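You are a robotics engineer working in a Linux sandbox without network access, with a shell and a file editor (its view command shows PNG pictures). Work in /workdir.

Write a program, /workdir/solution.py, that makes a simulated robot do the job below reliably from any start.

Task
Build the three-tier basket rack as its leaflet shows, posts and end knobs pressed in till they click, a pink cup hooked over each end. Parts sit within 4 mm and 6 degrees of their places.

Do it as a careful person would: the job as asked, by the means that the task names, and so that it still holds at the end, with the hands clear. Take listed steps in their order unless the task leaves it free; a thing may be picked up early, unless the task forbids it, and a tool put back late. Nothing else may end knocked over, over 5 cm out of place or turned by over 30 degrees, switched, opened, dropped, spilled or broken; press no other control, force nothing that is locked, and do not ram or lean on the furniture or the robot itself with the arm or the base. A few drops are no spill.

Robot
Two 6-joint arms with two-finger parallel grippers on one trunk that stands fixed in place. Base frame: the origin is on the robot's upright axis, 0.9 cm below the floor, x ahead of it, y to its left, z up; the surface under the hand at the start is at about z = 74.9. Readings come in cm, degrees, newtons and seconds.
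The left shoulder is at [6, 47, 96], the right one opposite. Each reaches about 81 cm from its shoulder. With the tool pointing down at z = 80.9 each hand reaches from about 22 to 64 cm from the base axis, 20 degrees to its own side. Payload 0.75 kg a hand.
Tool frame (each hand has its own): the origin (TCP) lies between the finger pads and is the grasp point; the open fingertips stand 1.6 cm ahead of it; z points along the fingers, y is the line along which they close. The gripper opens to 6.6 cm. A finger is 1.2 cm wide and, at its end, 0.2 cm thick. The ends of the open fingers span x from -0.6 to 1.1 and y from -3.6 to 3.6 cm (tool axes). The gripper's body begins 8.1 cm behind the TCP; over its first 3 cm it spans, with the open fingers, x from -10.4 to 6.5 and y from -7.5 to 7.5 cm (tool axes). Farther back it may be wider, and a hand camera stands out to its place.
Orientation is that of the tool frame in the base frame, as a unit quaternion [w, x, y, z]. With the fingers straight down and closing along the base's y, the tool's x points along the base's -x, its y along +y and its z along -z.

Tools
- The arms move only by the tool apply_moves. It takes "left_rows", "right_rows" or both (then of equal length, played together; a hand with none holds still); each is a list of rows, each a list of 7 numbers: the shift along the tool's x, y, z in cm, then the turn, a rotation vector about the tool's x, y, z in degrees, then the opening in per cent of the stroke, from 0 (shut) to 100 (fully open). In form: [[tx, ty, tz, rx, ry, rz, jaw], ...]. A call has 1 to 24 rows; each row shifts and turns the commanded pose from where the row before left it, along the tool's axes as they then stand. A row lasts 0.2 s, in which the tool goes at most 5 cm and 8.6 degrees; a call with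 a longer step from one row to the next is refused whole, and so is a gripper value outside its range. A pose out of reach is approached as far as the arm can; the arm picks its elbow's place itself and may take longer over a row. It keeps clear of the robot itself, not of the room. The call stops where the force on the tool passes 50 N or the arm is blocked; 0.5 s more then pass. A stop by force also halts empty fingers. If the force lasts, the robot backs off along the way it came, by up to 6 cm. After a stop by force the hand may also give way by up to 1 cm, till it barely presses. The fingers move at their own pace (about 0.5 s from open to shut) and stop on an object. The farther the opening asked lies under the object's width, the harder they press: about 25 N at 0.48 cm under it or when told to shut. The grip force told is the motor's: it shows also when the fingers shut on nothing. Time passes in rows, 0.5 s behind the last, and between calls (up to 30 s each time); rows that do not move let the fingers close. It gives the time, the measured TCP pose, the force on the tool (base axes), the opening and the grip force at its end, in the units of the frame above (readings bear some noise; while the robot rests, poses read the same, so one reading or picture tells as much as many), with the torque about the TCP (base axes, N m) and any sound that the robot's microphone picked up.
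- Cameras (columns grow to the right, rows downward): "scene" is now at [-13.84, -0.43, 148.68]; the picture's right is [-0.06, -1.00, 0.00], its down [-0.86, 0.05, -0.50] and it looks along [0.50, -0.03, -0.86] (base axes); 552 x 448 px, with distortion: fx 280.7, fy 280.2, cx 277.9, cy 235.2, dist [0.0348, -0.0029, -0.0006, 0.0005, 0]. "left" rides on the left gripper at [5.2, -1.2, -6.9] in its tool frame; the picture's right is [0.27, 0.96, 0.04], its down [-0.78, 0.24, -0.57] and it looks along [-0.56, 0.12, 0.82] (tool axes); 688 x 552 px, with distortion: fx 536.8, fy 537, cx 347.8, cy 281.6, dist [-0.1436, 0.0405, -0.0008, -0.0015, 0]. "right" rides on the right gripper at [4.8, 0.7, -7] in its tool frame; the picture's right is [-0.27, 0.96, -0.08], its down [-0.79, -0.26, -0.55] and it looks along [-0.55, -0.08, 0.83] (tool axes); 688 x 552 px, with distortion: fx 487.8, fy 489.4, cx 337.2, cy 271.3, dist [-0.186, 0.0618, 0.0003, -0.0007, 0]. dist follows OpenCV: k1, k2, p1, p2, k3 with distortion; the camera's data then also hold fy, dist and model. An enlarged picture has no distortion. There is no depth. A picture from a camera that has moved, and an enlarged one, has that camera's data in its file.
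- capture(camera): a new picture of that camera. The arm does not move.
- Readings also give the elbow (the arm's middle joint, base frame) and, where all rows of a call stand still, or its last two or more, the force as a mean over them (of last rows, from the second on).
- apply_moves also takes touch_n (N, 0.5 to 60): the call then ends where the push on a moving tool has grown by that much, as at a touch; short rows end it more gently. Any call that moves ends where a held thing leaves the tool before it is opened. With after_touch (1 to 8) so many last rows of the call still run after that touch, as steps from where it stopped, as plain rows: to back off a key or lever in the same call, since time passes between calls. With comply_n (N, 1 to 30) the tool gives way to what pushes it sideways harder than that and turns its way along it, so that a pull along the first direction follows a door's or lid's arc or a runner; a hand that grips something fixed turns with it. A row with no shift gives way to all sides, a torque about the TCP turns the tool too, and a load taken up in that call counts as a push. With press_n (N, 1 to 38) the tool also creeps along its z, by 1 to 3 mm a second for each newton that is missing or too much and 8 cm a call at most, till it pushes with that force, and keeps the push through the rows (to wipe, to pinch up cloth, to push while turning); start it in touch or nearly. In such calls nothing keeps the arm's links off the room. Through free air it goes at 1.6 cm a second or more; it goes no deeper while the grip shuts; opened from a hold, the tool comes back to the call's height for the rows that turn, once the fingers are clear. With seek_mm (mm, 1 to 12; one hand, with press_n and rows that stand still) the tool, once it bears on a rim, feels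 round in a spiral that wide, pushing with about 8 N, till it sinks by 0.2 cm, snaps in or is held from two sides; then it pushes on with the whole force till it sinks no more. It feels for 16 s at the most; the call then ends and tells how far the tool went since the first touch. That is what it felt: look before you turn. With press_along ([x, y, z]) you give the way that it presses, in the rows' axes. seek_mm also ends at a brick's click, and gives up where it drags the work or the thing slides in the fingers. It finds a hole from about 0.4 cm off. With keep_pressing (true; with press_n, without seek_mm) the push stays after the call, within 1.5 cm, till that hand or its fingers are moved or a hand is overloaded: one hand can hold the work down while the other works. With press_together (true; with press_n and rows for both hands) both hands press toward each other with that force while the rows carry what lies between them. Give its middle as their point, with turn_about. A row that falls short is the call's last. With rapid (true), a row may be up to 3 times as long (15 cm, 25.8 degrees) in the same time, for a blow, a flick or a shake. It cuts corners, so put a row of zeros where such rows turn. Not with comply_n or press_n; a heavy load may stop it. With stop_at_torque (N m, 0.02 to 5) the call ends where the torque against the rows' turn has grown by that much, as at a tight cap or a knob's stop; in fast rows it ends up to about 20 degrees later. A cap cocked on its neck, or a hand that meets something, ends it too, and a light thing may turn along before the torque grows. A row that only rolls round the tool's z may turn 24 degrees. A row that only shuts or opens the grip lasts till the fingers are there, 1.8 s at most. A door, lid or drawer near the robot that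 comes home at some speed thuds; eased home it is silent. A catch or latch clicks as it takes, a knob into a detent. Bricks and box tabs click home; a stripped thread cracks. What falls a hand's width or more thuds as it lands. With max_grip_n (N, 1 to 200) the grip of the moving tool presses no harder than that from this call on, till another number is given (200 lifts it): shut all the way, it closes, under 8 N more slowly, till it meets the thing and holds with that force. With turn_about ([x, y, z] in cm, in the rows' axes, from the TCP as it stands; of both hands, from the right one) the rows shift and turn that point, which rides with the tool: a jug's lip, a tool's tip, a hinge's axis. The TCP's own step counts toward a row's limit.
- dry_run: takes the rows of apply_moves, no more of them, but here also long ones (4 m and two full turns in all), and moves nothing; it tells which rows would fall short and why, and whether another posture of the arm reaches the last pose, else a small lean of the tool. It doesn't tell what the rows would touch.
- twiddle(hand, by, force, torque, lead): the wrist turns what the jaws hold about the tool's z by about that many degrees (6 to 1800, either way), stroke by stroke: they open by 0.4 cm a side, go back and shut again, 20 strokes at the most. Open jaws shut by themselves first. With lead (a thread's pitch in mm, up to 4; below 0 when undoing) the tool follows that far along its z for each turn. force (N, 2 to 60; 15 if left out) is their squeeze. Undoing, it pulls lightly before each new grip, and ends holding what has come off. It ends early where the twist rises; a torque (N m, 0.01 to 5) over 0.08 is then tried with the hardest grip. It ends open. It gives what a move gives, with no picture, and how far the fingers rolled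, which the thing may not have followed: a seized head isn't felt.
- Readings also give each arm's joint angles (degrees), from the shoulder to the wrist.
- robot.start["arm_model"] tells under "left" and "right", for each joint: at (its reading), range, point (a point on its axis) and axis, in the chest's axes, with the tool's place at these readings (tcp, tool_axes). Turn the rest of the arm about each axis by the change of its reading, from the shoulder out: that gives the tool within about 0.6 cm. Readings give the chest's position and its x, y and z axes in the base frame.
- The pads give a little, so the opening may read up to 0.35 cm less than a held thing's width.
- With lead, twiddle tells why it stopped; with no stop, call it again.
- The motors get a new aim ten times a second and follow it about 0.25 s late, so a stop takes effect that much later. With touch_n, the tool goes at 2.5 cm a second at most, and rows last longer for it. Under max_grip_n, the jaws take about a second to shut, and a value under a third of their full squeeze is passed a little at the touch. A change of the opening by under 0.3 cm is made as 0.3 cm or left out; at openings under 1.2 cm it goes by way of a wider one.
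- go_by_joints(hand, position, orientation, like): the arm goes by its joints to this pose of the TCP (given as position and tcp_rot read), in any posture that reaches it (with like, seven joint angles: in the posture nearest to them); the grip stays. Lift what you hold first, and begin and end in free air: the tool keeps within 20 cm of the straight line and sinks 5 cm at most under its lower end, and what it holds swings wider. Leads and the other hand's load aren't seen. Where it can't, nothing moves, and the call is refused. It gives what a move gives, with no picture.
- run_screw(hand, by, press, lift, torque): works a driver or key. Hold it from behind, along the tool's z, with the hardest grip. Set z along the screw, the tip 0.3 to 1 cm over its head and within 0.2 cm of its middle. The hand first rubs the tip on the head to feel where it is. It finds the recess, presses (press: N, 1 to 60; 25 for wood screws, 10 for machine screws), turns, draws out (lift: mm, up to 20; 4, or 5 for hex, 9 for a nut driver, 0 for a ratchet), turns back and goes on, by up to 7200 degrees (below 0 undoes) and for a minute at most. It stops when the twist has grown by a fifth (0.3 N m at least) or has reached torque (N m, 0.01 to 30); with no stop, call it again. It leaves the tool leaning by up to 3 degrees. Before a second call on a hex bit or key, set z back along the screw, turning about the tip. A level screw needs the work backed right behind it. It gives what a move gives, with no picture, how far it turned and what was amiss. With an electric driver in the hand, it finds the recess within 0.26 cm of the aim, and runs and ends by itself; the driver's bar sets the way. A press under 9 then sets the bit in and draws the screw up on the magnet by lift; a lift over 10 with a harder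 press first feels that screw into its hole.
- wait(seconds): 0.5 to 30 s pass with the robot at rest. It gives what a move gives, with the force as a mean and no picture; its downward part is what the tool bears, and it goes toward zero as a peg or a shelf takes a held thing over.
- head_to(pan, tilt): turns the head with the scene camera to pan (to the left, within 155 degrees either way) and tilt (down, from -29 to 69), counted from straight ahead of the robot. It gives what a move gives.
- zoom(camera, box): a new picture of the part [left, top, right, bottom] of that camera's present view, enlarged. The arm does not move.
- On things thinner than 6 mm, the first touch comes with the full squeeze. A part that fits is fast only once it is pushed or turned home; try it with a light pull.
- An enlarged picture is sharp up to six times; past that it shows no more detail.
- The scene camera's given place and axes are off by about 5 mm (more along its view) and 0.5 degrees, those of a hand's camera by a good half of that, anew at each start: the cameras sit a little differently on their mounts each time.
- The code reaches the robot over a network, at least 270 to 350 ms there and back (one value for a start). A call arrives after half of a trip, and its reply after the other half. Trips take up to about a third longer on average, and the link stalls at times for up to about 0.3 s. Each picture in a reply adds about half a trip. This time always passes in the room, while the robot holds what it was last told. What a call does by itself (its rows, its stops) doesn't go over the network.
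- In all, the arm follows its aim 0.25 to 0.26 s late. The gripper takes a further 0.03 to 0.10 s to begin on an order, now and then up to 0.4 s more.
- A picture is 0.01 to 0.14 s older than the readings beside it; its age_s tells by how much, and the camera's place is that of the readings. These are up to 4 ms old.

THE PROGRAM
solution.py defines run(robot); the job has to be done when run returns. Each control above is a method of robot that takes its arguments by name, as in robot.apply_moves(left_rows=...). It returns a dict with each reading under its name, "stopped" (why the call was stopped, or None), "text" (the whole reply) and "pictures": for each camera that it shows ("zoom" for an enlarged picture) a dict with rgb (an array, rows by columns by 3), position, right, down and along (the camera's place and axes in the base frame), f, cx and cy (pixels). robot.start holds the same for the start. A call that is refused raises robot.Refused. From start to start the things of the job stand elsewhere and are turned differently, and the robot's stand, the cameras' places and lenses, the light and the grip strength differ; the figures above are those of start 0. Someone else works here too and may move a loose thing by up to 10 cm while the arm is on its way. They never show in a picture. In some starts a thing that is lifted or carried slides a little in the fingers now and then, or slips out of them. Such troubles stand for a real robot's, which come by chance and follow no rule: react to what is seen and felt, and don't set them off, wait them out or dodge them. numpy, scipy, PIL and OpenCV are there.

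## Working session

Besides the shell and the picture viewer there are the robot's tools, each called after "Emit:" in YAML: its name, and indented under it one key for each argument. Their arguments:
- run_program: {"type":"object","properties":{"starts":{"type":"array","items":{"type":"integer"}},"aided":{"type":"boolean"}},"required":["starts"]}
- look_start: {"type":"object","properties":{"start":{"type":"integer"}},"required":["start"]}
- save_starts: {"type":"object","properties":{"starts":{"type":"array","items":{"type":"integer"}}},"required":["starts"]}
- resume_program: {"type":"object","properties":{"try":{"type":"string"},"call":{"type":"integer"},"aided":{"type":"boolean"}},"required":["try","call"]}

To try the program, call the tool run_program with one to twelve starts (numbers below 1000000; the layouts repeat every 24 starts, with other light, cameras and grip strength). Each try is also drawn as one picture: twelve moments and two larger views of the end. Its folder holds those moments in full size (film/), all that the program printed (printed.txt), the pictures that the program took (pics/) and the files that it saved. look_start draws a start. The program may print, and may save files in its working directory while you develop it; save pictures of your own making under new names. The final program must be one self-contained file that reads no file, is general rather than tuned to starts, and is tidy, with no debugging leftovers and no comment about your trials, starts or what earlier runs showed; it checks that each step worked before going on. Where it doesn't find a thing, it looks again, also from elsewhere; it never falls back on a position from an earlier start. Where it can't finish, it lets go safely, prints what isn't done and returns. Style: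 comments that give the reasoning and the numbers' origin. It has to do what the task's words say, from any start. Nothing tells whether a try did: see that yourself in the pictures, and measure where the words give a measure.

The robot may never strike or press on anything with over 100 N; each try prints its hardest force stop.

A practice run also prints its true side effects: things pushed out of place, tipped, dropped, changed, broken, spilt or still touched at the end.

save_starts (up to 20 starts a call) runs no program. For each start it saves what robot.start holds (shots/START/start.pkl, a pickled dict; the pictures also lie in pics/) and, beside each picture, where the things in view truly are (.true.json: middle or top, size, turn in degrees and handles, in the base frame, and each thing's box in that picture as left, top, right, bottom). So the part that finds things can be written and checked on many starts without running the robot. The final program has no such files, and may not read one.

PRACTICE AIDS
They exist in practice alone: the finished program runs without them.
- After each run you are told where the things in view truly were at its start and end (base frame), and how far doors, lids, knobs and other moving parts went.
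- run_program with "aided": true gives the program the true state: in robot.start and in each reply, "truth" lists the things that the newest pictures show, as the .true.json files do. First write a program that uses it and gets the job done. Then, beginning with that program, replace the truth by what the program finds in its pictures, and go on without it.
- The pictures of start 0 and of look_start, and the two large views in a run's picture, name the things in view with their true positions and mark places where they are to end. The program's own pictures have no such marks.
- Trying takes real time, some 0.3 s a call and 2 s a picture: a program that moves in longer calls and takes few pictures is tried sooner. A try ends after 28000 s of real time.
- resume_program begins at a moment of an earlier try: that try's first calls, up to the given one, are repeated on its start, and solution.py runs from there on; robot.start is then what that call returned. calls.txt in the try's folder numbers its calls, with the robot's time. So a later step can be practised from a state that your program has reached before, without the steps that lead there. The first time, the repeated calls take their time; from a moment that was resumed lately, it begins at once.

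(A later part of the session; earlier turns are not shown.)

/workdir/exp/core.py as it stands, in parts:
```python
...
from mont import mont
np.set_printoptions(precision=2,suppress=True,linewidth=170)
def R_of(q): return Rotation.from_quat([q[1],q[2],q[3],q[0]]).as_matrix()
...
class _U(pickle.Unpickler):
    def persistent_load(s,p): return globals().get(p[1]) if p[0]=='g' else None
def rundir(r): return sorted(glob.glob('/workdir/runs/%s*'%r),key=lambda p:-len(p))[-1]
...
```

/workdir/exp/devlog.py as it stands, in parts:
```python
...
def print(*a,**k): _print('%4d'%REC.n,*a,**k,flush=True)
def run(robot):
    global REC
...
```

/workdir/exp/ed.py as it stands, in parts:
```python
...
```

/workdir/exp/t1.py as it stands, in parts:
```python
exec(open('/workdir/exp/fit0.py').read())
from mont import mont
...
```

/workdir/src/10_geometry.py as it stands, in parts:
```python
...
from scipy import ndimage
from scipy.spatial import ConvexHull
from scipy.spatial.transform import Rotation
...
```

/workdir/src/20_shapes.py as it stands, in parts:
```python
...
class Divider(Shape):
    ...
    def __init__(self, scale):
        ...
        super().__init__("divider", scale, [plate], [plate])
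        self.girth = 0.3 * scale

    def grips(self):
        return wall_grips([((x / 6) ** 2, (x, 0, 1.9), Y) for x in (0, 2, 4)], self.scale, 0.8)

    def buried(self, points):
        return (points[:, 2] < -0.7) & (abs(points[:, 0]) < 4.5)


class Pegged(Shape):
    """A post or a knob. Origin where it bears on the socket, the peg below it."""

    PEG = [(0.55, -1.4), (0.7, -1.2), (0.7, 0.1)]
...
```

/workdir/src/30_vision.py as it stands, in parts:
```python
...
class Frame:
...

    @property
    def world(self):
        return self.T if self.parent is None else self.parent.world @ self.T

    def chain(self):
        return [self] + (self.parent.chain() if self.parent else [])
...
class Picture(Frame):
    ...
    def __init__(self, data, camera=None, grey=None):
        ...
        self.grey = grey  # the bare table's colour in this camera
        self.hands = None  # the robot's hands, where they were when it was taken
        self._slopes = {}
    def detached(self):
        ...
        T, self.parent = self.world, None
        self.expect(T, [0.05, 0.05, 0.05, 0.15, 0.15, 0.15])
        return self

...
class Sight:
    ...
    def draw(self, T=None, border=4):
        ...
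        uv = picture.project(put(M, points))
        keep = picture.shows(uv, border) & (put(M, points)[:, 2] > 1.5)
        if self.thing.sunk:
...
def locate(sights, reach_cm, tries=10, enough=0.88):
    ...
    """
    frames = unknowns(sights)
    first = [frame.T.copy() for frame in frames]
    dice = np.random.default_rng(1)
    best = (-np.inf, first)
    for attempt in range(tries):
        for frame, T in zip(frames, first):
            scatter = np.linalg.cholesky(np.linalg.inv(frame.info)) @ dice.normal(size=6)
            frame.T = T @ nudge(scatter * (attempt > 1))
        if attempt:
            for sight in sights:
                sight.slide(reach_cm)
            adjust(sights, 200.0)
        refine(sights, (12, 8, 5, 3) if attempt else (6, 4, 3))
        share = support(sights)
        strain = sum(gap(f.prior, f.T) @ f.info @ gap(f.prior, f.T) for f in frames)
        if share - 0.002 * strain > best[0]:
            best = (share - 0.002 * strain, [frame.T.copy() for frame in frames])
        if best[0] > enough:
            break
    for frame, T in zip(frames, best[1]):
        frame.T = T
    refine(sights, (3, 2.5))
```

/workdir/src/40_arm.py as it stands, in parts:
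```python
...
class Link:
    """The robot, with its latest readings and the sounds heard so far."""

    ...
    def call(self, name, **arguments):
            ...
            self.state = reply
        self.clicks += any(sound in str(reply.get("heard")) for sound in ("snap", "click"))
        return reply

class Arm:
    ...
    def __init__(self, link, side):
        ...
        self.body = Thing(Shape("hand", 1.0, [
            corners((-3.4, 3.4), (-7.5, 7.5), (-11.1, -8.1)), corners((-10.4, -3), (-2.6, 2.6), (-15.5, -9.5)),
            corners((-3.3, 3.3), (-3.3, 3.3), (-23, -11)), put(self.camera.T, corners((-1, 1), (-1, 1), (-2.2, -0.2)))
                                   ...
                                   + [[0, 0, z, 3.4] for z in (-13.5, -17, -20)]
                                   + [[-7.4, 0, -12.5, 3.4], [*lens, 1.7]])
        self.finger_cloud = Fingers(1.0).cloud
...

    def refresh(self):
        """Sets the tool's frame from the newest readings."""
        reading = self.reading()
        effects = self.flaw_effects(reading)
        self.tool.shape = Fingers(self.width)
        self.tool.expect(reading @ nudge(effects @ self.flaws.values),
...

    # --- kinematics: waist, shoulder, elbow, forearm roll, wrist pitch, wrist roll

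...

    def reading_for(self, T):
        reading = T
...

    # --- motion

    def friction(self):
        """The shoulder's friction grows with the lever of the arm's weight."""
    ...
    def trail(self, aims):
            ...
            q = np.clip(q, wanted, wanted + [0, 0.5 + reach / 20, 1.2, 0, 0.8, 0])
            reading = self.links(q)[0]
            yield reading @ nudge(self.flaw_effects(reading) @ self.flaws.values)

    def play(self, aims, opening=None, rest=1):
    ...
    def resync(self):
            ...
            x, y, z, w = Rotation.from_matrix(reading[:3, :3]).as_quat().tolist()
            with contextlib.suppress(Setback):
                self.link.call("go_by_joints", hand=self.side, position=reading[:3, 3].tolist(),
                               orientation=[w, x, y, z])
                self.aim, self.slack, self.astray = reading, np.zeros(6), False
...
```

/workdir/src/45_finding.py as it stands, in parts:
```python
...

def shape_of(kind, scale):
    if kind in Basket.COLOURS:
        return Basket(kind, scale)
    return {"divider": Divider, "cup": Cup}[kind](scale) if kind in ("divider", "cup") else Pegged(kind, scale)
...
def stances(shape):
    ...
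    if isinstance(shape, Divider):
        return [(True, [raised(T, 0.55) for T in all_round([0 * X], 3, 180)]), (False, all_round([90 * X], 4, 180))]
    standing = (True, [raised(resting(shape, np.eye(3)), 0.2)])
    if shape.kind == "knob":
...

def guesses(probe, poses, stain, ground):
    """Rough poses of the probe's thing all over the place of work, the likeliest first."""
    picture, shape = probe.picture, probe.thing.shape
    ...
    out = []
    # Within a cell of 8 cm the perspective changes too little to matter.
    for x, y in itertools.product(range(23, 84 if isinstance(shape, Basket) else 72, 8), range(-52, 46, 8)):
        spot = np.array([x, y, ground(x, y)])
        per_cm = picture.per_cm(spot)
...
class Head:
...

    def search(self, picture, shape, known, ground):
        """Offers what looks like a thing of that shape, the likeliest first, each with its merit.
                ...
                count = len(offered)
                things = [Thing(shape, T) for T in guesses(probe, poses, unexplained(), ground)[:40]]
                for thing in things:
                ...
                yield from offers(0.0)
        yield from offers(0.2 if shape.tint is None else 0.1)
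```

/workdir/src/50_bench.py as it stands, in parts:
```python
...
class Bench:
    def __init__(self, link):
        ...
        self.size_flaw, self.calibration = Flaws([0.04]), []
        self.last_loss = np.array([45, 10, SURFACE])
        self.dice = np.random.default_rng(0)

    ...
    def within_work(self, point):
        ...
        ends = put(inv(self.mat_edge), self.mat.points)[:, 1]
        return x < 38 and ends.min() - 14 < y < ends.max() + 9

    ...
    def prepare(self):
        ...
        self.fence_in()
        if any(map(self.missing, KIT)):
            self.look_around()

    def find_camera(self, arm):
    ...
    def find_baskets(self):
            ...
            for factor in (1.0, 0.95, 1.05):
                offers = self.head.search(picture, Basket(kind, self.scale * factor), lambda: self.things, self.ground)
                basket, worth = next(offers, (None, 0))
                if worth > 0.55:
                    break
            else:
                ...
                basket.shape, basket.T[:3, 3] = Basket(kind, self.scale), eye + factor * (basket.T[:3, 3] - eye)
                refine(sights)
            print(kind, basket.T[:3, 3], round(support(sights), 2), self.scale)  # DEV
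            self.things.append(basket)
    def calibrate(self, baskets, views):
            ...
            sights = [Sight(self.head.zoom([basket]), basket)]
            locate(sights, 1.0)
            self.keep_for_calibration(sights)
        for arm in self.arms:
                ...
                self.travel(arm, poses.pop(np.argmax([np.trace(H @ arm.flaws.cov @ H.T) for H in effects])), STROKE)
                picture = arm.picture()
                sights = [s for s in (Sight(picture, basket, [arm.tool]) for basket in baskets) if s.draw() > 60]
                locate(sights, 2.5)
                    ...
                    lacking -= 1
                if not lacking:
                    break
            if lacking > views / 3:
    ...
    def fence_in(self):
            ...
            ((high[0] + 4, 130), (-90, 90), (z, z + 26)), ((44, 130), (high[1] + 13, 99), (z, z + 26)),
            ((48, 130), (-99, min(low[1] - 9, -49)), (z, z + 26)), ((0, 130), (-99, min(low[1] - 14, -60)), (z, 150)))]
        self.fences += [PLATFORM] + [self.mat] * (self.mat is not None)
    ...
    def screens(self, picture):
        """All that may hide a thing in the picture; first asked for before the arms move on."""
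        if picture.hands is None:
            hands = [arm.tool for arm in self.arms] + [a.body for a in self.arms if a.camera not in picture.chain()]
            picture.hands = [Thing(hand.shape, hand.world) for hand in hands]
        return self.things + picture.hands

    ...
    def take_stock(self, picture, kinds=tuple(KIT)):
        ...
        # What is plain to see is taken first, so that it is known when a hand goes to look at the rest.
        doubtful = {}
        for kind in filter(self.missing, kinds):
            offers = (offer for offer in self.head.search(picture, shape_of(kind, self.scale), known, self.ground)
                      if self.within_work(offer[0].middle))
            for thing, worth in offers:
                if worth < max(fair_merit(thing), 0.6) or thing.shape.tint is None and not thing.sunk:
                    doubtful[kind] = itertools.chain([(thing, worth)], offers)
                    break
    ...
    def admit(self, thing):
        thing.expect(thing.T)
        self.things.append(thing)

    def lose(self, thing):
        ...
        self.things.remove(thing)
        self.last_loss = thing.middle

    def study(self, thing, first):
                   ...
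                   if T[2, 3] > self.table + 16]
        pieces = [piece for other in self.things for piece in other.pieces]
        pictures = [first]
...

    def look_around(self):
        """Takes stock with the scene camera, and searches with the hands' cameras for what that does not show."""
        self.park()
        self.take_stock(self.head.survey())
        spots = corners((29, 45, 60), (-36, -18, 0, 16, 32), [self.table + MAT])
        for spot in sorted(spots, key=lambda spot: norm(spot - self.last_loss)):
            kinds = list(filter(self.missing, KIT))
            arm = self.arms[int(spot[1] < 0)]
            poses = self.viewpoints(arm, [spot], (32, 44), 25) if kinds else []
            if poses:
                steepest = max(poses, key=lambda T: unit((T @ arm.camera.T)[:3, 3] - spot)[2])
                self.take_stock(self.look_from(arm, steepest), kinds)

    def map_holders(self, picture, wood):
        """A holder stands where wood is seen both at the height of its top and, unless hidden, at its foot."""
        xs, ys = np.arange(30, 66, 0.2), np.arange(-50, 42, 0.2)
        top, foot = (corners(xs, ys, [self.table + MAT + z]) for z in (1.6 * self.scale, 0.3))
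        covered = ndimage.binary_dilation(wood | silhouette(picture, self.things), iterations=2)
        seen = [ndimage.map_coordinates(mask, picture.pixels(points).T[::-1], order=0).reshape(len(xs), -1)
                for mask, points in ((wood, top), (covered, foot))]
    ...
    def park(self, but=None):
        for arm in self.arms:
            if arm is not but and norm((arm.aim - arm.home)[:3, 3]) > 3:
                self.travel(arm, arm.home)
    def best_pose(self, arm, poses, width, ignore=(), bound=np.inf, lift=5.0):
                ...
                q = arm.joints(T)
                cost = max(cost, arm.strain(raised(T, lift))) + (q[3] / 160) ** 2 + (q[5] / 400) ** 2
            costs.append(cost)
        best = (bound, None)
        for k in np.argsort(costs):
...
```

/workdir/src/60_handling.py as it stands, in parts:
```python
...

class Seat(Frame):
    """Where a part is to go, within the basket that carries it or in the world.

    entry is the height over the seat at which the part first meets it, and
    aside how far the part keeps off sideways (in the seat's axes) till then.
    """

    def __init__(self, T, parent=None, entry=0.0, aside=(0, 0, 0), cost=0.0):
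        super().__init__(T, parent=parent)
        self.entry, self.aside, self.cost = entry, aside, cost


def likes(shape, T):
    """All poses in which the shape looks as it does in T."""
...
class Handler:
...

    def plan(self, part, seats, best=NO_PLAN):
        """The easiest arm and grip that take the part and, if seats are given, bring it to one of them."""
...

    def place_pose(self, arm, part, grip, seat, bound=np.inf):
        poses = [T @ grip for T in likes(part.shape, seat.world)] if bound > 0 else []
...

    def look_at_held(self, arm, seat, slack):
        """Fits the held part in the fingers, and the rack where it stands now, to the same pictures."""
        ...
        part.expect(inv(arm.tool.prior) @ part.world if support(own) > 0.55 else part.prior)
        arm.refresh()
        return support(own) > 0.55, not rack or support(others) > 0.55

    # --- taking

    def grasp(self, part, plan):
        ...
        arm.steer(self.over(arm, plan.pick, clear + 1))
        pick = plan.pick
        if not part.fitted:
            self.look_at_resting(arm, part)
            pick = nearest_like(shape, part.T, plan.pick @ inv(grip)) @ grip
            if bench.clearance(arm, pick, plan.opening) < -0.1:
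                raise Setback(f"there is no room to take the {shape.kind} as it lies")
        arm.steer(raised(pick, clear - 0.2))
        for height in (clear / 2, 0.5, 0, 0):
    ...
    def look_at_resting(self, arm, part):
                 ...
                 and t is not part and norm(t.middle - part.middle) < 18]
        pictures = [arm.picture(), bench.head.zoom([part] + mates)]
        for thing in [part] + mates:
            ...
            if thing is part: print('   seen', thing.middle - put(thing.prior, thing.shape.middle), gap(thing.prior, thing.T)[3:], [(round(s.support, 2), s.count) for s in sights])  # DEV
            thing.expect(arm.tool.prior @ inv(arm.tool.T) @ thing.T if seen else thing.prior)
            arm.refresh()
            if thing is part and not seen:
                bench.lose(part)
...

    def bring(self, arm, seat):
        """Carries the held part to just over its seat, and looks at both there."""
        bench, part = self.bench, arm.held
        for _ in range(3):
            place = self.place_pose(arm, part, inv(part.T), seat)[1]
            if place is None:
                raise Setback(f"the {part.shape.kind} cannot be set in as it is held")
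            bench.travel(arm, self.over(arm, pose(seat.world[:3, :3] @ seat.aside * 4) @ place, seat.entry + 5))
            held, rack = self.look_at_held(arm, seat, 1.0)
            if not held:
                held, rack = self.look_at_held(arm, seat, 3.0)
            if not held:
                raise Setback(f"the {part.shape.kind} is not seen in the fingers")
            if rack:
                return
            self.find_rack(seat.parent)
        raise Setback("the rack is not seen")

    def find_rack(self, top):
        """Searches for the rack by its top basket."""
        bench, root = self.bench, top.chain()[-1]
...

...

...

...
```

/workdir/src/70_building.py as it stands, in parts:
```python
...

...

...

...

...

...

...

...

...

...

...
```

```bash
cd /workdir
cat > /tmp/p.py <<'EOF'
import sys; sys.path.insert(0,'/workdir/exp')
from ed import *
# --- shapes
sub('20','''        self.girth = 0.3 * scale

    def grips(self):
        return wall_grips([((x / 6)''','''        self.girth = 0.3 * scale

    def edges(self, eye):
        """Before another divider only its brighter top face stands out, so that face's near border counts too."""
        side = np.sign(eye[1])
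        self.borders = []
        if abs(eye[1]) > self.girth:
            self.border([(6.8 * side, 0.15 * side, 1.9), (-6.8 * side, 0.15 * side, 1.9)], 0.4)
        return super().edges(eye)

    def grips(self):
        return wall_grips([((x / 6)''')
# --- vision
sub('30','''        self.expect(T, [0.05, 0.05, 0.05, 0.15, 0.15, 0.15])
''','''        self.expect(T)
''')
sub('30','(put(M, points)[:, 2] > 1.5)','(put(M, points)[:, 2] > 4)')
cut('30','    frames = unknowns(sights)\n    first',None,'''    frames = unknowns(sights)
    first = [frame.T.copy() for frame in frames]
    expected = sum(sight.draw() for sight in sights)
    fullest = sorted(sights, key=lambda sight: len(sight.points))[-1:]
    dice = np.random.default_rng(1)
    best = (-np.inf, first)
    for attempt in range(tries):
        for frame, T in zip(frames, first):
            scatter = np.linalg.cholesky(np.linalg.inv(frame.info)) @ dice.normal(size=6)
            frame.T = T @ nudge(scatter * (attempt > 2))
        if attempt:
            # A sight that shows little may slide to the wrong place, so every other guess does without those.
            leading = sights if attempt % 2 else fullest
            for sight in leading:
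                sight.slide(reach_cm)
            adjust(leading, 200.0)
        refine(sights, (12, 8, 5, 3) if attempt else (6, 4, 3))
        share = support(sights) * min(1, sum(sight.count for sight in sights) / (0.8 * expected + 1))
        strain = sum(gap(f.prior, f.T) @ f.info @ gap(f.prior, f.T) for f in frames)
        if share - 0.002 * strain > best[0]:
            best = (share - 0.002 * strain, [frame.T.copy() for frame in frames])
        if best[0] > enough:
            break
    for frame, T in zip(frames, best[1]):
        frame.T = T
    refine(sights, (3, 2.5))


''')
# --- arm
cut('40','    def refresh(self','    # --- kinematics','''    def refresh(self):
        self.tool.shape = Fingers(self.width)
        self.tool.expect(self.corrected(self.reading()))

''')
sub('40','''    def reading_for(self, T):''','''    def corrected(self, reading):
        return reading @ nudge(self.flaw_effects(reading) @ self.flaws.values)

    def reading_for(self, T):''')
sub('40','''            reading = self.links(q)[0]
            yield reading @ nudge(self.flaw_effects(reading) @ self.flaws.values)
''','''            yield self.corrected(self.links(q)[0])
''')
sub('40','corners((-10.4, -3), (-2.6, 2.6), (-15.5, -9.5))','corners((-11.2, -3), (-2.4, 2.4), (-14.5, -9.5))')
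sub('40','[[-7.4, 0, -12.5, 3.4],','[[-8.4, 0, -11.9, 3.3],')
sub('40','''    # --- motion

''','''    def forearm(self):
        elbow, wrist = self.links(self.joints(self.tool.T))[1][2:4]
        tube = lathe([(3.5, 0), (3.5, FOREARM)])
        return Thing(Shape("forearm", 1.0, [tube], []), pose(elbow, swing(Z, wrist - elbow)))

    # --- motion

''')
# --- finding
sub('45','''        return [(True, [raised(T, 0.55) for T in all_round([0 * X], 3, 180)]), (False, all_round([90 * X], 4, 180))]''',
'''        return [(True, [raised(T, 0.55) for T in all_round([0 * X], 3, 180)]),
                (False, all_round([90 * X], 4, 180) + all_round([45 * X], 4))]''')
sub('45','def guesses(probe, poses, stain, ground):','def guesses(probe, poses, stain, cells, ground):')
sub('45','''all over the place of work, the likeliest first."""''','''in the cells, the likeliest first."""''')
sub('45','''    # Within a cell of 8 cm the perspective changes too little to matter.
    for x, y in itertools.product(range(23, 84 if isinstance(shape, Basket) else 72, 8), range(-52, 46, 8)):
''','''    for x, y in cells:
''')
sub('45','''

def shape_of''','''# The place of work is searched in cells of 8 cm, within which the perspective changes too little to matter.
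CELLS = list(itertools.product(range(23, 84, 8), range(-52, 46, 8)))


def shape_of''')
sub('45','def search(self, picture, shape, known, ground):','def search(self, picture, shape, known, cells, ground):')
sub('45','unexplained(), ground)[:40]','unexplained(), cells, ground)[:40]')
sub('45','''        yield from offers(0.2 if shape.tint is None else 0.1)
''','''        # From close by, chance makes fewer outlines.
        if picture.parent is not self.view:
            yield from offers(0.12)
''')
# --- bench
sub('50','''                offers = self.head.search(picture, Basket(kind, self.scale * factor), lambda: self.things, self.ground)
                basket, worth = next(offers, (None, 0))
                if worth > 0.55:
''','''                shape = Basket(kind, self.scale * factor)
                basket, _ = next(self.head.search(picture, shape, lambda: self.things, CELLS, self.ground), (None, 0))
                if basket:
''')
sub('50','''            locate(sights, 1.0)
            self.keep_for_calibration(sights)''','''            refine(sights)
            self.keep_for_calibration(sights)''')
sub('50','''                picture = arm.picture()
                sights = [s for s in''','''                picture, effects = arm.picture(), arm.flaw_effects(arm.reading())
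                arm.tool.expect(arm.tool.T, effects @ arm.flaws.cov @ effects.T + np.diag(PLAY ** 2))
                sights = [s for s in''')
sub('50','''                if not lacking:
''','''                arm.refresh()
                if not lacking:
''')
sub('50','''        return x < 38 and ends.min() - 14 < y < ends.max() + 9''','''        return x < 40 and ends.min() - 14 < y < ends.max() + 11''')
sub('50','((48, 130), (-99, min(low[1] - 9, -49))','((25, 130), (-99, min(low[1] - 9, -49))')
sub('50','''            hands = [arm.tool for arm in self.arms] + [a.body for a in self.arms if a.camera not in picture.chain()]
            picture.hands = [Thing(hand.shape, hand.world) for hand in hands]
        return self.things + picture.hands''','''            picture.robot = [Thing(Shape("platform", 1.0, [PLATFORM.points], []), pose())]
            for arm in self.arms:
                limbs = [arm.tool] if arm.camera in picture.chain() else [arm.tool, arm.body, arm.forearm()]
                picture.robot += [Thing(limb.shape, limb.world) for limb in limbs]
        return self.things + picture.robot''')
sub('50','if picture.hands is None','if picture.robot is None')
sub('30',"self.hands = None  # the robot's hands, where they were when it was taken","self.robot = None  # the robot's parts, where they were when it was taken")
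sub('50','''        doubtful = {}
        for kind in filter(self.missing, kinds):
            offers = (offer for offer in self.head.search(picture, shape_of(kind, self.scale), known, self.ground)
                      if self.within_work(offer[0].middle))
            for thing, worth in offers:
                if worth < max(fair_merit(thing), 0.6) or thing.shape.tint is None and not thing.sunk:
''','''        doubtful, cells = {}, [cell for cell in CELLS if self.within_work([*cell, self.table])]
        for kind in filter(self.missing, kinds):
            offers = self.head.search(picture, shape_of(kind, self.scale), known, cells, self.ground)
            offers = (offer for offer in offers if self.within_work(offer[0].middle))
            for thing, worth in offers:
                if worth < 0.65 or not thing.sunk and (thing.shape.tint is None or thing.T[2, 2] < 0.9):
''')
sub('50','''        thing.expect(thing.T)
        self.things.append(thing)
''','''        # A divider is the same either way up.
        thing.expect(thing.T @ pose(R=turn(180 * X * (isinstance(thing.shape, Divider) and thing.T[2, 2] < 0))))
        self.things.append(thing)
        self.last_seen[thing.shape.kind] = thing.middle
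''')
sub('50','''        self.last_loss = thing.middle
''','''        self.last_seen[thing.shape.kind] = thing.middle
''')
sub('50','self.last_loss = np.array([45, 10, SURFACE])','self.last_seen = dict.fromkeys(KIT, np.array([45, 0, SURFACE]))')
sub('50','pieces = [piece for other in self.things for piece in other.pieces]','pieces = [piece for other in self.things if other is not thing for piece in other.pieces]')
cut('50','    def look_around','    def map_holders','''    def look_around(self):
        """Takes stock with the scene camera, and searches with the hands' cameras for what that does not show."""
        self.park()
        self.take_stock(self.head.survey())
        self.look_closer()

    def look_closer(self):
        spots = list(corners((29, 45, 60), (-36, -18, 0, 16, 32), [self.table + MAT]))
        spots += [np.array([*self.last_seen[kind][:2], self.table + MAT]) for kind in filter(self.missing, KIT)]
        while spots and any(map(self.missing, KIT)):
            kinds = list(filter(self.missing, KIT))
            spot = spots.pop(np.argmin(norm(spots - self.last_seen[kinds[0]], axis=1)))
            arm = self.arms[int(spot[1] < 0)]
            poses = self.viewpoints(arm, [spot], (30, 44), 25)
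            if poses:
                steepest = max(poses, key=lambda T: unit((T @ arm.camera.T)[:3, 3] - spot)[2])
                self.take_stock(self.look_from(arm, steepest), kinds)

''')
sub('50','''        if any(map(self.missing, KIT)):
            self.look_around()
''','''        self.look_closer()
''')
sub('50','''        self.dice = np''','''        self.misgivings = []  # poses of the tools at which something went wrong
        self.dice = np''')
sub('50','''(q[5] / 400) ** 2
''','''(q[5] / 400) ** 2
                cost += sum(0.5 for bad in self.misgivings if abs((T - bad)[:3] * [1, 1, 1, 0.12]).max() < 0.4)
''')
# --- handling
cut('60','class Seat','def likes','''class Seat(Frame):
    """Where a part is to go, within the basket that carries it or in the world.

    entry is the height over the seat at which the part first meets it, and
    aside how far the part keeps off sideways (in the seat's axes) till then.
    """

    def __init__(self, T, parent=None, entry=0.0, aside=(0, 0, 0), cost=0.0):
        super().__init__(T, parent=parent)
        self.entry, self.aside, self.cost = entry, aside, cost


''')
cut('60','    def plan(self','    def place_pose','''    def takings(self, part, bound):
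        """Ways to take a part, each with its grip, that cost less than what bound() tells at the time."""
        bench, shape = self.bench, part.shape
        for grip_cost, grip in sorted(shape.grips(), key=lambda pair: pair[0]):
            for arm in bench.arms if grip_cost < bound() else ():
                picks = [T @ grip for T in likes(shape, part.world)]
                best = NO_PLAN._replace(cost=bound())
                for spare in (2.0, 1.3, 0.8):
                    cost, pick = bench.best_pose(arm, picks, shape.girth + spare, bound=best.cost - grip_cost - 0.01)
                    if pick is not None:
                        best = Plan(grip_cost + cost, arm, pick, shape.girth + spare, None)
                if best.arm:
                    yield best, grip

    def plans(self, part, seats):
        """For each seat, the easiest arm and grip that take the part and bring it there."""
        best = [NO_PLAN] * len(seats)
        # A way that is much harder than the easiest is as good as none.
        for taking, grip in self.takings(part, lambda: min(max(p.cost for p in best), min(p.cost for p in best) + 2)):
            for k, seat in enumerate(seats):
                spent = taking.cost + seat.cost
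                cost, place = self.place_pose(taking.arm, part, grip, seat, best[k].cost - spent)
                if place is not None:
                    best[k] = taking._replace(cost=spent + cost, seat=seat)
        return best

    def plan(self, part, seats):
        return min(self.plans(part, seats), key=lambda plan: plan.cost) if seats else NO_PLAN

''')
cut('60','    def look_at_held','    # --- taking','''    def look(self, arm, *things):
        return [arm.picture(), self.bench.head.zoom([thing for thing in things if thing])]

    def follow_held(self, pictures, part):
        """Fits a held part in the fingers; tells whether it is seen there."""
        # The pads centre and square a part across them; along them it may slide and swing.
        M = np.kron(np.eye(2), part.T[:3, :3].T)
        M[:3, 3:] = part.T[:3, :3].T @ np.radians(np.cross(np.eye(3), part.T[:3, 3]).T)
        best, before = (0.55, None), part.T
        for slack in (1, 4):
            part.expect(before, M @ np.diag(np.square(slack * np.array([0.3, 0.08, 0.3, 1.5, 3, 1.5]))) @ M.T)
            sights = self.bench.sights(pictures, [part])
            locate(sights, 1 + slack / 2)
            print('   held', gap(part.prior, part.T), [(round(s.support, 2), s.count) for s in sights])  # DEV
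            best = max(best, (support(sights) - 0.02 * slack, part.T), key=lambda fit: fit[0])
            if best[0] > 0.72:
                break
        part.expect(before if best[1] is None else best[1])
        return best[1] is not None

    def follow_rack(self, pictures, top):
        """Fits the rack, which slides a little as it is worked on, by its top basket; tells whether that is seen."""
        if top is None:
            return True
        root = top.chain()[-1]
        root.expect(root.T, [0.3, 0.3, 0.02, 0.03, 0.03, 1.5])
        sights = self.bench.sights(pictures, [top])
        locate(sights, 1.5, enough=0.8)
        print('   rack', gap(root.prior, root.T)[[0, 1, 5]], [(round(s.support, 2), s.count) for s in sights])  # DEV
        seen = support(sights) > 0.6 and sum(sight.count for sight in sights) > 80
        root.expect(root.T if seen else root.prior)
        return seen

''')
sub('60','''        pick = plan.pick
        if not part.fitted:
            self.look_at_resting(arm, part)
            pick = nearest_like(shape, part.T, plan.pick @ inv(grip)) @ grip
            if bench.clearance(arm, pick, plan.opening) < -0.1:
                raise Setback(f"there is no room to take the {shape.kind} as it lies")
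''','''        self.look_at_resting(arm, part)
        pick = nearest_like(shape, part.T, plan.pick @ inv(grip)) @ grip
        if bench.clearance(arm, pick, plan.opening) < -0.1:
            raise Setback(f"there is no room to take the {shape.kind} as it lies")
''')
sub('60','pictures = [arm.picture(), bench.head.zoom([part] + mates)]','pictures = self.look(arm, part, *mates)')
sub('60','''            thing.expect(arm.tool.prior @ inv(arm.tool.T) @ thing.T if seen else thing.prior)
            arm.refresh()
''','''            thing.expect(thing.T if seen else thing.prior)
''')
cut('60','    def bring(self','    def find_rack','''    def bring(self, arm, seat):
        """Carries the held part to a little over its seat."""
        part = arm.held
        place = self.place_pose(arm, part, inv(part.T), seat)[1]
        if place is None:
            raise Setback(f"the {part.shape.kind} cannot be set in as it is held")
        self.bench.travel(arm, self.over(arm, pose(seat.world[:3, :3] @ seat.aside * 4) @ place, seat.entry + 5))

    def take_aim(self, arm, seat):
        """Looks at the held part and at the rack; if that has gone, it searches for it and comes back."""
        pictures = self.look(arm, arm.held, seat.parent)
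        if not self.grips_on(arm, arm.held.shape) or not self.follow_held(pictures, arm.held):
            raise Setback(f"the {arm.held.shape.kind} is not seen in the fingers")
        if not self.follow_rack(pictures, seat.parent):
            here = inv(seat.world) @ arm.tool.T
            arm.steer(self.over(arm, arm.tool.T, 4))
            self.find_rack(seat.parent)
            self.bench.travel(arm, self.over(arm, seat.world @ here, 4))
            arm.steer(seat.world @ here)

''')
sub('60','''        bench.park()
        foot = top''','''        bench.park()
        if self.follow_rack([bench.head.zoom([top])], top):
            return
        foot = top''')
sub('60','''top.shape, list, lambda x, y: foot), (None, 0))''','''top.shape, list, CELLS, lambda *_: foot), (None, 0))''')
cut('60','    def insert(self',None,'''    def insert(self, arm, seat):
        """Lowers the held part into its seat; where it lands on a rim, it lifts it and aims anew."""
        part = arm.held
        tolerance = 0.3 if not seat.entry else 0.16 if isinstance(part.shape, (Basket, Cup)) else 0.09
        self.take_aim(arm, seat)
        for _ in range(6):
            arm.steer(self.seat_pose(arm, seat, seat.entry + 1.3, aside=True))
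            if seat.entry:
                self.take_aim(arm, seat)
            for step in range(7):
                off, height, _ = self.misfit(arm, seat)
                if step and (off < tolerance and height < seat.entry + 0.65 or height < seat.entry + 0.1):
                    break
                self.approach(arm, seat, min(seat.entry + (0.4 if step else 0.75), height - 0.06))
            print('   aligned', step, np.round(self.misfit(arm, seat)[:2], 2), round(arm.lead, 2), arm.force)  # DEV
            if self.lower(arm, seat):
                return
            arm.steer(self.seat_pose(arm, seat, seat.entry + 2.3), pace=0.5)
        raise Setback(f"the {part.shape.kind} does not go into its seat")

    def lower(self, arm, seat):
        """Goes down till the part bears on something with a few newtons; tells whether it is in its seat then."""
        free_lead, free_force = arm.lead, arm.force[2]
        height = self.misfit(arm, seat)[1]
        for _ in range(20):
            inside = height < seat.entry - 0.4
            step = np.clip(height - 0.15, 0.3, 1.0) if inside else 0.45
            self.approach(arm, seat, height - step)
            before, height = height, self.misfit(arm, seat)[1]
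            print('     down', np.round(self.misfit(arm, seat)[:2], 2), round(arm.lead - free_lead, 2), round(arm.force[2] - free_force, 1), self.link.clicks)  # DEV
            if before - height < step / 2 and (arm.force[2] - free_force > 4 or free_lead - arm.lead > 1.8):
                break
            # A seat that guides the part lets it drop the last bit by itself; pushing would only shift the rack.
            if height < (0.27 if seat.entry else -1.0):
                break
        return height < 0.7

    def let_go(self, arm):
        """Opens as far as there is room, and rises clear of the part."""
        bench, start, part = self.bench, arm.tool.T, arm.held
        widths = [part.shape.girth + spare for spare in (2.0, 1.4, 0.9)]
        rooms = [bench.clearance(arm, start, width, far=0.3) for width in widths]
        arm.play([], next(w for w, room in zip(widths, rooms) if room > rooms[-1] - 0.05), rest=3)
        part.expect(part.world)
        part.parent = arm.held = None
        clear = height_of(part) - start[2, 3] + 2.2
        arm.steer(self.over(arm, start, clear), pace=0.7)
        arm.steer(self.over(arm, start, clear + 3))

    def sits(self, arm, part, seat, limits):
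        """Whether the part lies within limits (cm, degrees) of its seat; if it seems not to, other views decide."""
        def off():
            error = gap(nearest_like(part.shape, seat.world, part.world), part.world)
            # The cameras look down and tell heights least well, and no part can lie below its seat.
            return np.array([norm([*error[:2], max(error[2] - 0.15, 0)]), norm(error[3:])])

        bench, pictures = self.bench, self.look(arm, part, seat.parent)
        self.follow_rack(pictures, seat.parent)
        loosen(part, 0.3)
        sights = bench.sights(pictures, [part])
        locate(sights, 1.0)
        seen = support(sights) > 0.6
        part.expect(part.T if seen else part.prior)
        print('   seated', gap(nearest_like(part.shape, seat.world, part.world), part.world), [(round(s.support, 2), s.count) for s in sights])  # DEV
        if not seen or (off() > limits).any():
            if not bench.study(part, pictures[1]):
                bench.lose(part)
                return False
        return (off() <= limits).all()

    # --- pressing

    def press(self, part):
        """Presses a post or knob in with shut fingertips, harder step by step; tells whether it clicked.

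        Fingers that hold it would slide down onto the socket, and might pull it out again.
        """
        bench, top = self.bench, put(part.world, [0, 0, part.shape.points[:, 2].max()])
        tips = pose([0.5, 0, 1.6])
        poses = [pose(top, turn(Z * yaw) @ turn(Y * tilt) @ DOWN) @ inv(tips)
                 for tilt in (0, -10, 10) for yaw in range(0, 360, 15)]
        options = [(*bench.best_pose(arm, some, 0, [part]), extra + 0.2 * arm.at_home, arm)
                   for arm in bench.arms for extra, some in ((0, poses[:24]), (0.4, poses[24:]))]
        _, T, _, arm = min(options, key=lambda option: option[0] + option[2])
        if T is None:
            raise Setback(f"the {part.shape.kind} cannot be reached")
        bench.travel(arm, raised(T, 4), 0)
        for height in (1.2, 0.5, 0.3, 0.2):
            if norm((arm.tool.T - T)[:2, 3]) > 0.1 or (arm.tool.T - T)[2, 3] > 0.7:
                arm.steer(raised(T, height))
        clicks, aim = self.link.clicks, arm.aim
        print('   PRESS', arm.side, arm.joints(T).round(), (arm.tool.T - T)[:3, 3])  # DEV
        arm.steer(raised(T, -0.3), pace=0.4)
        # Push fits take up to 28 N. The robot stops at 50 N, and friction adds to what it reads.
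        for _ in range(14):
            miss = (arm.tool.T - T)[:3, 3]
            if self.link.clicks > clicks or arm.force[2] > 39 or norm(arm.force) > 43 or norm(miss) > 0.8:
                break
            back = arm.tool.T @ nudge(0.6 * gap(arm.tool.T, T))
            arm.steer(raised(back, arm.tool.T[2, 3] - back[2, 3]), push=4.5)
            print('     press', (arm.tool.T - T)[:3, 3], round(arm.lead, 2), arm.force, self.link.clicks)  # DEV
        arm.play(between(arm.aim, aim, 1.0))
        arm.steer(raised(T, 4))
        if self.link.clicks <= clicks:
            bench.misgivings.append(T)
        return self.link.clicks > clicks


''')
sub('40','''        self.clicks += any(sound in str(reply.get("heard")) for sound in ("snap", "click"))
''','''        heard = str(reply.get("heard"))
        self.clicks += heard.count("snap") + heard.count("click") - heard.count("pop")
''')
sub('40','''with its latest readings and the sounds heard so far."""''','''with its latest readings and, by ear, the number of push fits that are home."""''')
sub('40','''    def refresh(self):''','''    @property
    def at_home(self):
        return norm((self.aim - self.home)[:3, 3]) < 3

    def refresh(self):''')
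sub('50','if arm is not but and norm((arm.aim - arm.home)[:3, 3]) > 3:','if arm is not but and not arm.at_home:')
# --- building
cut('70','    def persist','    # --- the place','''    def persist(self, step, *arguments):
        for attempt in range(TRIES):
            try:
                if attempt:
                    self.recover()
                return step(*arguments)
            except Setback as setback:
                print(f"Setback: {setback}")
                self.bench.misgivings += [arm.tool.T for arm in self.bench.arms if not arm.at_home]
                if attempt == TRIES - 1:
                    raise

    def recover(self):
        self.free_hands()
        self.bench.look_around()

    def free_hands(self):
        """Sets down what the hands still hold, and draws them back."""
        bench, handler = self.bench, self.handler
        for arm in bench.arms:
            if arm.held and not handler.grips_on(arm, arm.held.shape):
                bench.lose(arm.held)
                arm.held = None
            if not arm.at_home:
                arm.resync()
                if not arm.held:
                    arm.play([], max(arm.opening, arm.width + 0.8), rest=3)
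                arm.steer(handler.over(arm, arm.tool.T, 6))
            if arm.held:
                self.put_down(arm)
        bench.park()

    def put_down(self, arm):
        handler, part = self.handler, arm.held
        seats = self.rests(part) + [part.origin] if isinstance(part.shape, Pegged) else [part.origin] + self.rests(part)
        seat = next((s for s in seats if handler.place_pose(arm, part, inv(part.T), s)[1] is not None), part.origin)
        handler.bring(arm, seat)
        try:
            handler.insert(arm, seat)
        except Setback:
            handler.lower(arm, seat)
        handler.let_go(arm)
        part.sunk = seat.entry > 0

''')
sub('70','''

def seats_for''','''TRIES = 6


def seats_for''')
sub('70','''        # Room goes to the mat's side, where the hands work, once the feet stand 2 cm from the table's edge.
        behind = max(0.5, width / 2 - half, width - 2 * half - 2)
''','''        # Room goes to the mat's side, where the hands work, once the feet stand 2 cm from the
        # table's edge and 3.5 cm from the platform, which would hide them from the scene camera.
        before = max(2, PLATFORM.points[:, 0].max() + 3.5 - bench.table_edge[0, 3])
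        behind = max(0.5, width / 2 - half, width - 2 * half - before)
''')
sub('70','''                    shut_off = plan.arm is None or (
                        self.handler.plan(part, []).cost > 0.9 if part.T[2, 2] > 0.9
''','''                    shut_off = plan.arm is None or (
                        not any(self.handler.takings(part, lambda: 0.9)) if part.T[2, 2] > 0.9
''')
cut('70','    def set_aside','def run(','''    def set_aside(self, part):
        plan = self.handler.plan(part, self.rests(part))
        if plan.arm:
            self.carry(part, plan, (1.0, 8))
        return plan.arm is not None

    def carry(self, part, plan, limits):
        """Tells whether the part has come to lie within limits (cm, degrees) of the plan's seat."""
        handler, arm = self.handler, plan.arm
        self.bench.misgivings.append(plan.pick)
        handler.take(part, plan)
        handler.bring(arm, plan.seat)
        handler.insert(arm, plan.seat)
        handler.let_go(arm)
        self.bench.misgivings.pop()
        return handler.sits(arm, part, plan.seat, limits)

    # --- the steps

    def urgency(self, part):
        """First what lies amiss on the rack, then what lies or leans, then what may topple."""
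        def slotted_with(other):
            """The stand's slots are 3.6 apart and hold dividers in line."""
            x, y, _, _, _, yaw = gap(part.T, nearest_like(part.shape, other.T, part.T))
            return abs(x) < 0.3 and abs(wrap(y, 3.6 * part.shape.scale)) < 0.3 and abs(yaw) < 1.2

        free = isinstance(part.shape, Divider) and sum(map(slotted_with, self.bench.loose("divider"))) < 2
        return norm((part.middle - self.site.T[:3, 3])[:2]) < 14 and not part.sunk, part.T[2, 2] < 0.9, free

    def choose(self, kind, seats):
        """A part of the kind and a plan for it; one that cannot get there in one go is set aside first."""
        for _ in range(4):
            parts = self.bench.loose(kind)
            if not parts:
                raise Setback(f"no {kind} is to be seen")
            # The seats are shared out among all the parts, so that the last one is not left with too hard a one.
            plans = [self.handler.plans(part, seats) for part in parts]
            pairs = zip(*linear_sum_assignment([[plan.cost ** 2 for plan in row] for row in plans]))
            options = [(parts[i], plans[i][j]) for i, j in pairs if plans[i][j].arm]
            if len(parts) > len(seats):
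                options = [(part, plan) for part, row in zip(parts, plans) for plan in row if plan.arm]
            if options:
                return max(options, key=lambda option: (self.urgency(option[0]), -option[1].cost))
            if not any(map(self.set_aside, parts)):
                break
        raise Setback(f"no grip brings the {kind} to its place")

    def set_base(self):
        basket, plan = self.choose("purple", [self.site])
        if not self.carry(basket, plan, (1.5, 5)) or angle(basket.T[:3, 2], Z) > 1.5:
            raise Setback("the purple basket does not stand flat on its site")
        basket.expect(pose(basket.T[:3, 3]) @ spun(heading(basket.T[:3, 0])), [1, 1, 1, 0.03, 0.03, 2])
        self.bench.park()
        self.bench.calibrate([basket], 3)
        self.bench.table = basket.T[2, 3] - basket.shape.height
        basket.fitted = True
        self.baskets["purple"] = basket

    def fit(self, kind, seats):
        part, plan = self.choose(kind, seats)
        seat = plan.seat
        if not self.carry(part, plan, (0.4, 6)):
            raise Setback(f"the {kind} does not sit in its place")
        part.expect(nearest_like(part.shape, seat.T, inv(seat.parent.world) @ part.T))
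        part.parent, part.fitted = seat.parent, True
        self.baskets[kind] = part
        seats.remove(seat)

    def press_home(self):
        """Presses the newest posts or knobs till as many have clicked as are fitted."""
        pegged = [t for t in self.bench.things if t.fitted and isinstance(t.shape, Pegged)]
        newest = [t for t in pegged if t.shape.kind == self.steps[0][0]]
        for part in [t for t in newest if not t.clicked] or newest:
            part.clicked = self.link.clicks >= len(pegged) or self.handler.press(part) or part.clicked
            if not part.clicked:
                self.handler.find_rack(part.parent)
                raise Setback(f"the {part.shape.kind} did not click")


''')
sub('70','''                self.persist(self.fit, kind, self.seats)
''','''                self.persist(self.fit, kind, self.seats)
                self.persist(self.press_home)
''')
sub('70','''        print(f"Given up, since''','''        with contextlib.suppress(Setback):
            builder.free_hands()
        print(f"Given up, since''')
sub('10','''from scipy.spatial import ConvexHull''','''from scipy.optimize import linear_sum_assignment
from scipy.spatial import ConvexHull''')
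EOF
python3 /tmp/p.py && ./mk && python3 exp/lint.py && cat > exp/t18.py <<'EOF'
from core import *
for run,n in(('014_start2',186),('014_start2',245),('014_start2',709),('014_start2',1043),('014_start7',220)):
    b=ck(run,n); B=b.bench; H=b.handler; B.misgivings=[]
    kind=b.steps[0][0]
    if n==1043: kind='cup'; b.seats=seats_for('cup',b.baskets['blue'])
    t0=time.time()
    for t in B.loose(kind): print(kind,t.middle,b.urgency(t),[(round(float(p.cost),2),p.arm and p.arm.side[0],p.arm and round(angle(p.pick[:3,2],-Z))) for p in H.plans(t,b.seats)])
    print(time.time()-t0)
EOF
sed -i 's/linewidth=170)/linewidth=170,legacy="1.25")/' exp/core.py; python3 exp/t18.py
```

```text
long 2179             return [Seat(raised(resting(shape, turn(Z * yaw)
long 2208                 future += [Thing(shape_of(earlier, bench.sca
checkpoint 186
divider [ 44.88 -23.46  76.75] (False, False, False) [(0.04, 'r', 0), (0.66, 'r', 24)]
divider [ 56.32 -24.46  76.74] (False, False, False) [(0.11, 'r', 8), (0.63, 'r', 24)]
divider [ 52.49 -24.13  76.74] (False, False, False) [(0.05, 'r', 1), (0.64, 'r', 24)]
divider [ 48.72 -23.8   76.75] (False, False, False) [(0.05, 'r', 0), (0.61, 'r', 24)]
1.934800148010254
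checkpoint 245
long post [51.35 29.31 79.6 ] (False, False, False) [(0.0, 'l', 0), (0.07, 'l', 16), (0.36, 'l', 32), (0.0, 'l', 0)]
long post [50.53 23.87 79.6 ] (False, False, False) [(0.0, 'l', 0), (0.08, 'l', 16), (0.33, 'l', 32), (0.0, 'l', 0)]
long post [48.81 12.95 79.62] (False, False, False) [(0.01, 'l', 8), (0.07, 'l', 16), (0.3, 'l', 32), (0.01, 'l', 8)]
long post [54.16 12.1  79.72] (False, False, False) [(0.1, 'l', 16), (0.11, 'l', 16), (0.3, 'l', 32), (0.09, 'l', 16)]
2.633270502090454
checkpoint 709
knob [ 32.79 -23.11  75.07] (False, False, False) [(0.74, 'r', 40), (0.11, 'r', 0), (0.15, 'r', 8), (1.29, 'r', 48)]
knob [28.65 27.01 75.02] (False, False, False) [(0.12, 'l', 0), (0.48, 'l', 32), (0.85, 'l', 40), (0.22, 'l', 8)]
knob [ 47.29 -12.43  76.36] (False, False, False) [(0.93, 'r', 40), (0.25, 'r', 0), (0.28, 'r', 8), (2.1, 'r', 48)]
knob [47.5  -7.14 76.35] (False, False, False) [(0.96, 'r', 40), (0.53, 'r', 16), (0.53, 'r', 16), (2.14, 'r', 48)]
12.627441883087158
checkpoint 1043
cup [ 42.07 -38.22  76.98] (False, False, False) [(0.09, 'r', 10), (6.0, None, None)]
cup [ 53.75 -37.54  77.09] (False, False, False) [(0.07, 'r', 0), (6.0, None, None)]
1.9661805629730225
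checkpoint 208
divider [ 40.5  -25.79  77.65] (False, False, False) [(0.07, 'r', 8), (0.21, 'r', 8)]
divider [ 43.89 -25.55  77.65] (False, False, False) [(0.07, 'r', 8), (0.21, 'r', 8)]
divider [ 48.31 -23.86  77.65] (False, False, True) [(0.22, 'r', 0), (0.42, 'r', 8)]
divider [ 50.7  -25.07  77.66] (False, False, False) [(0.2, 'r', 0), (0.42, 'r', 8)]
1.8866617679595947
```

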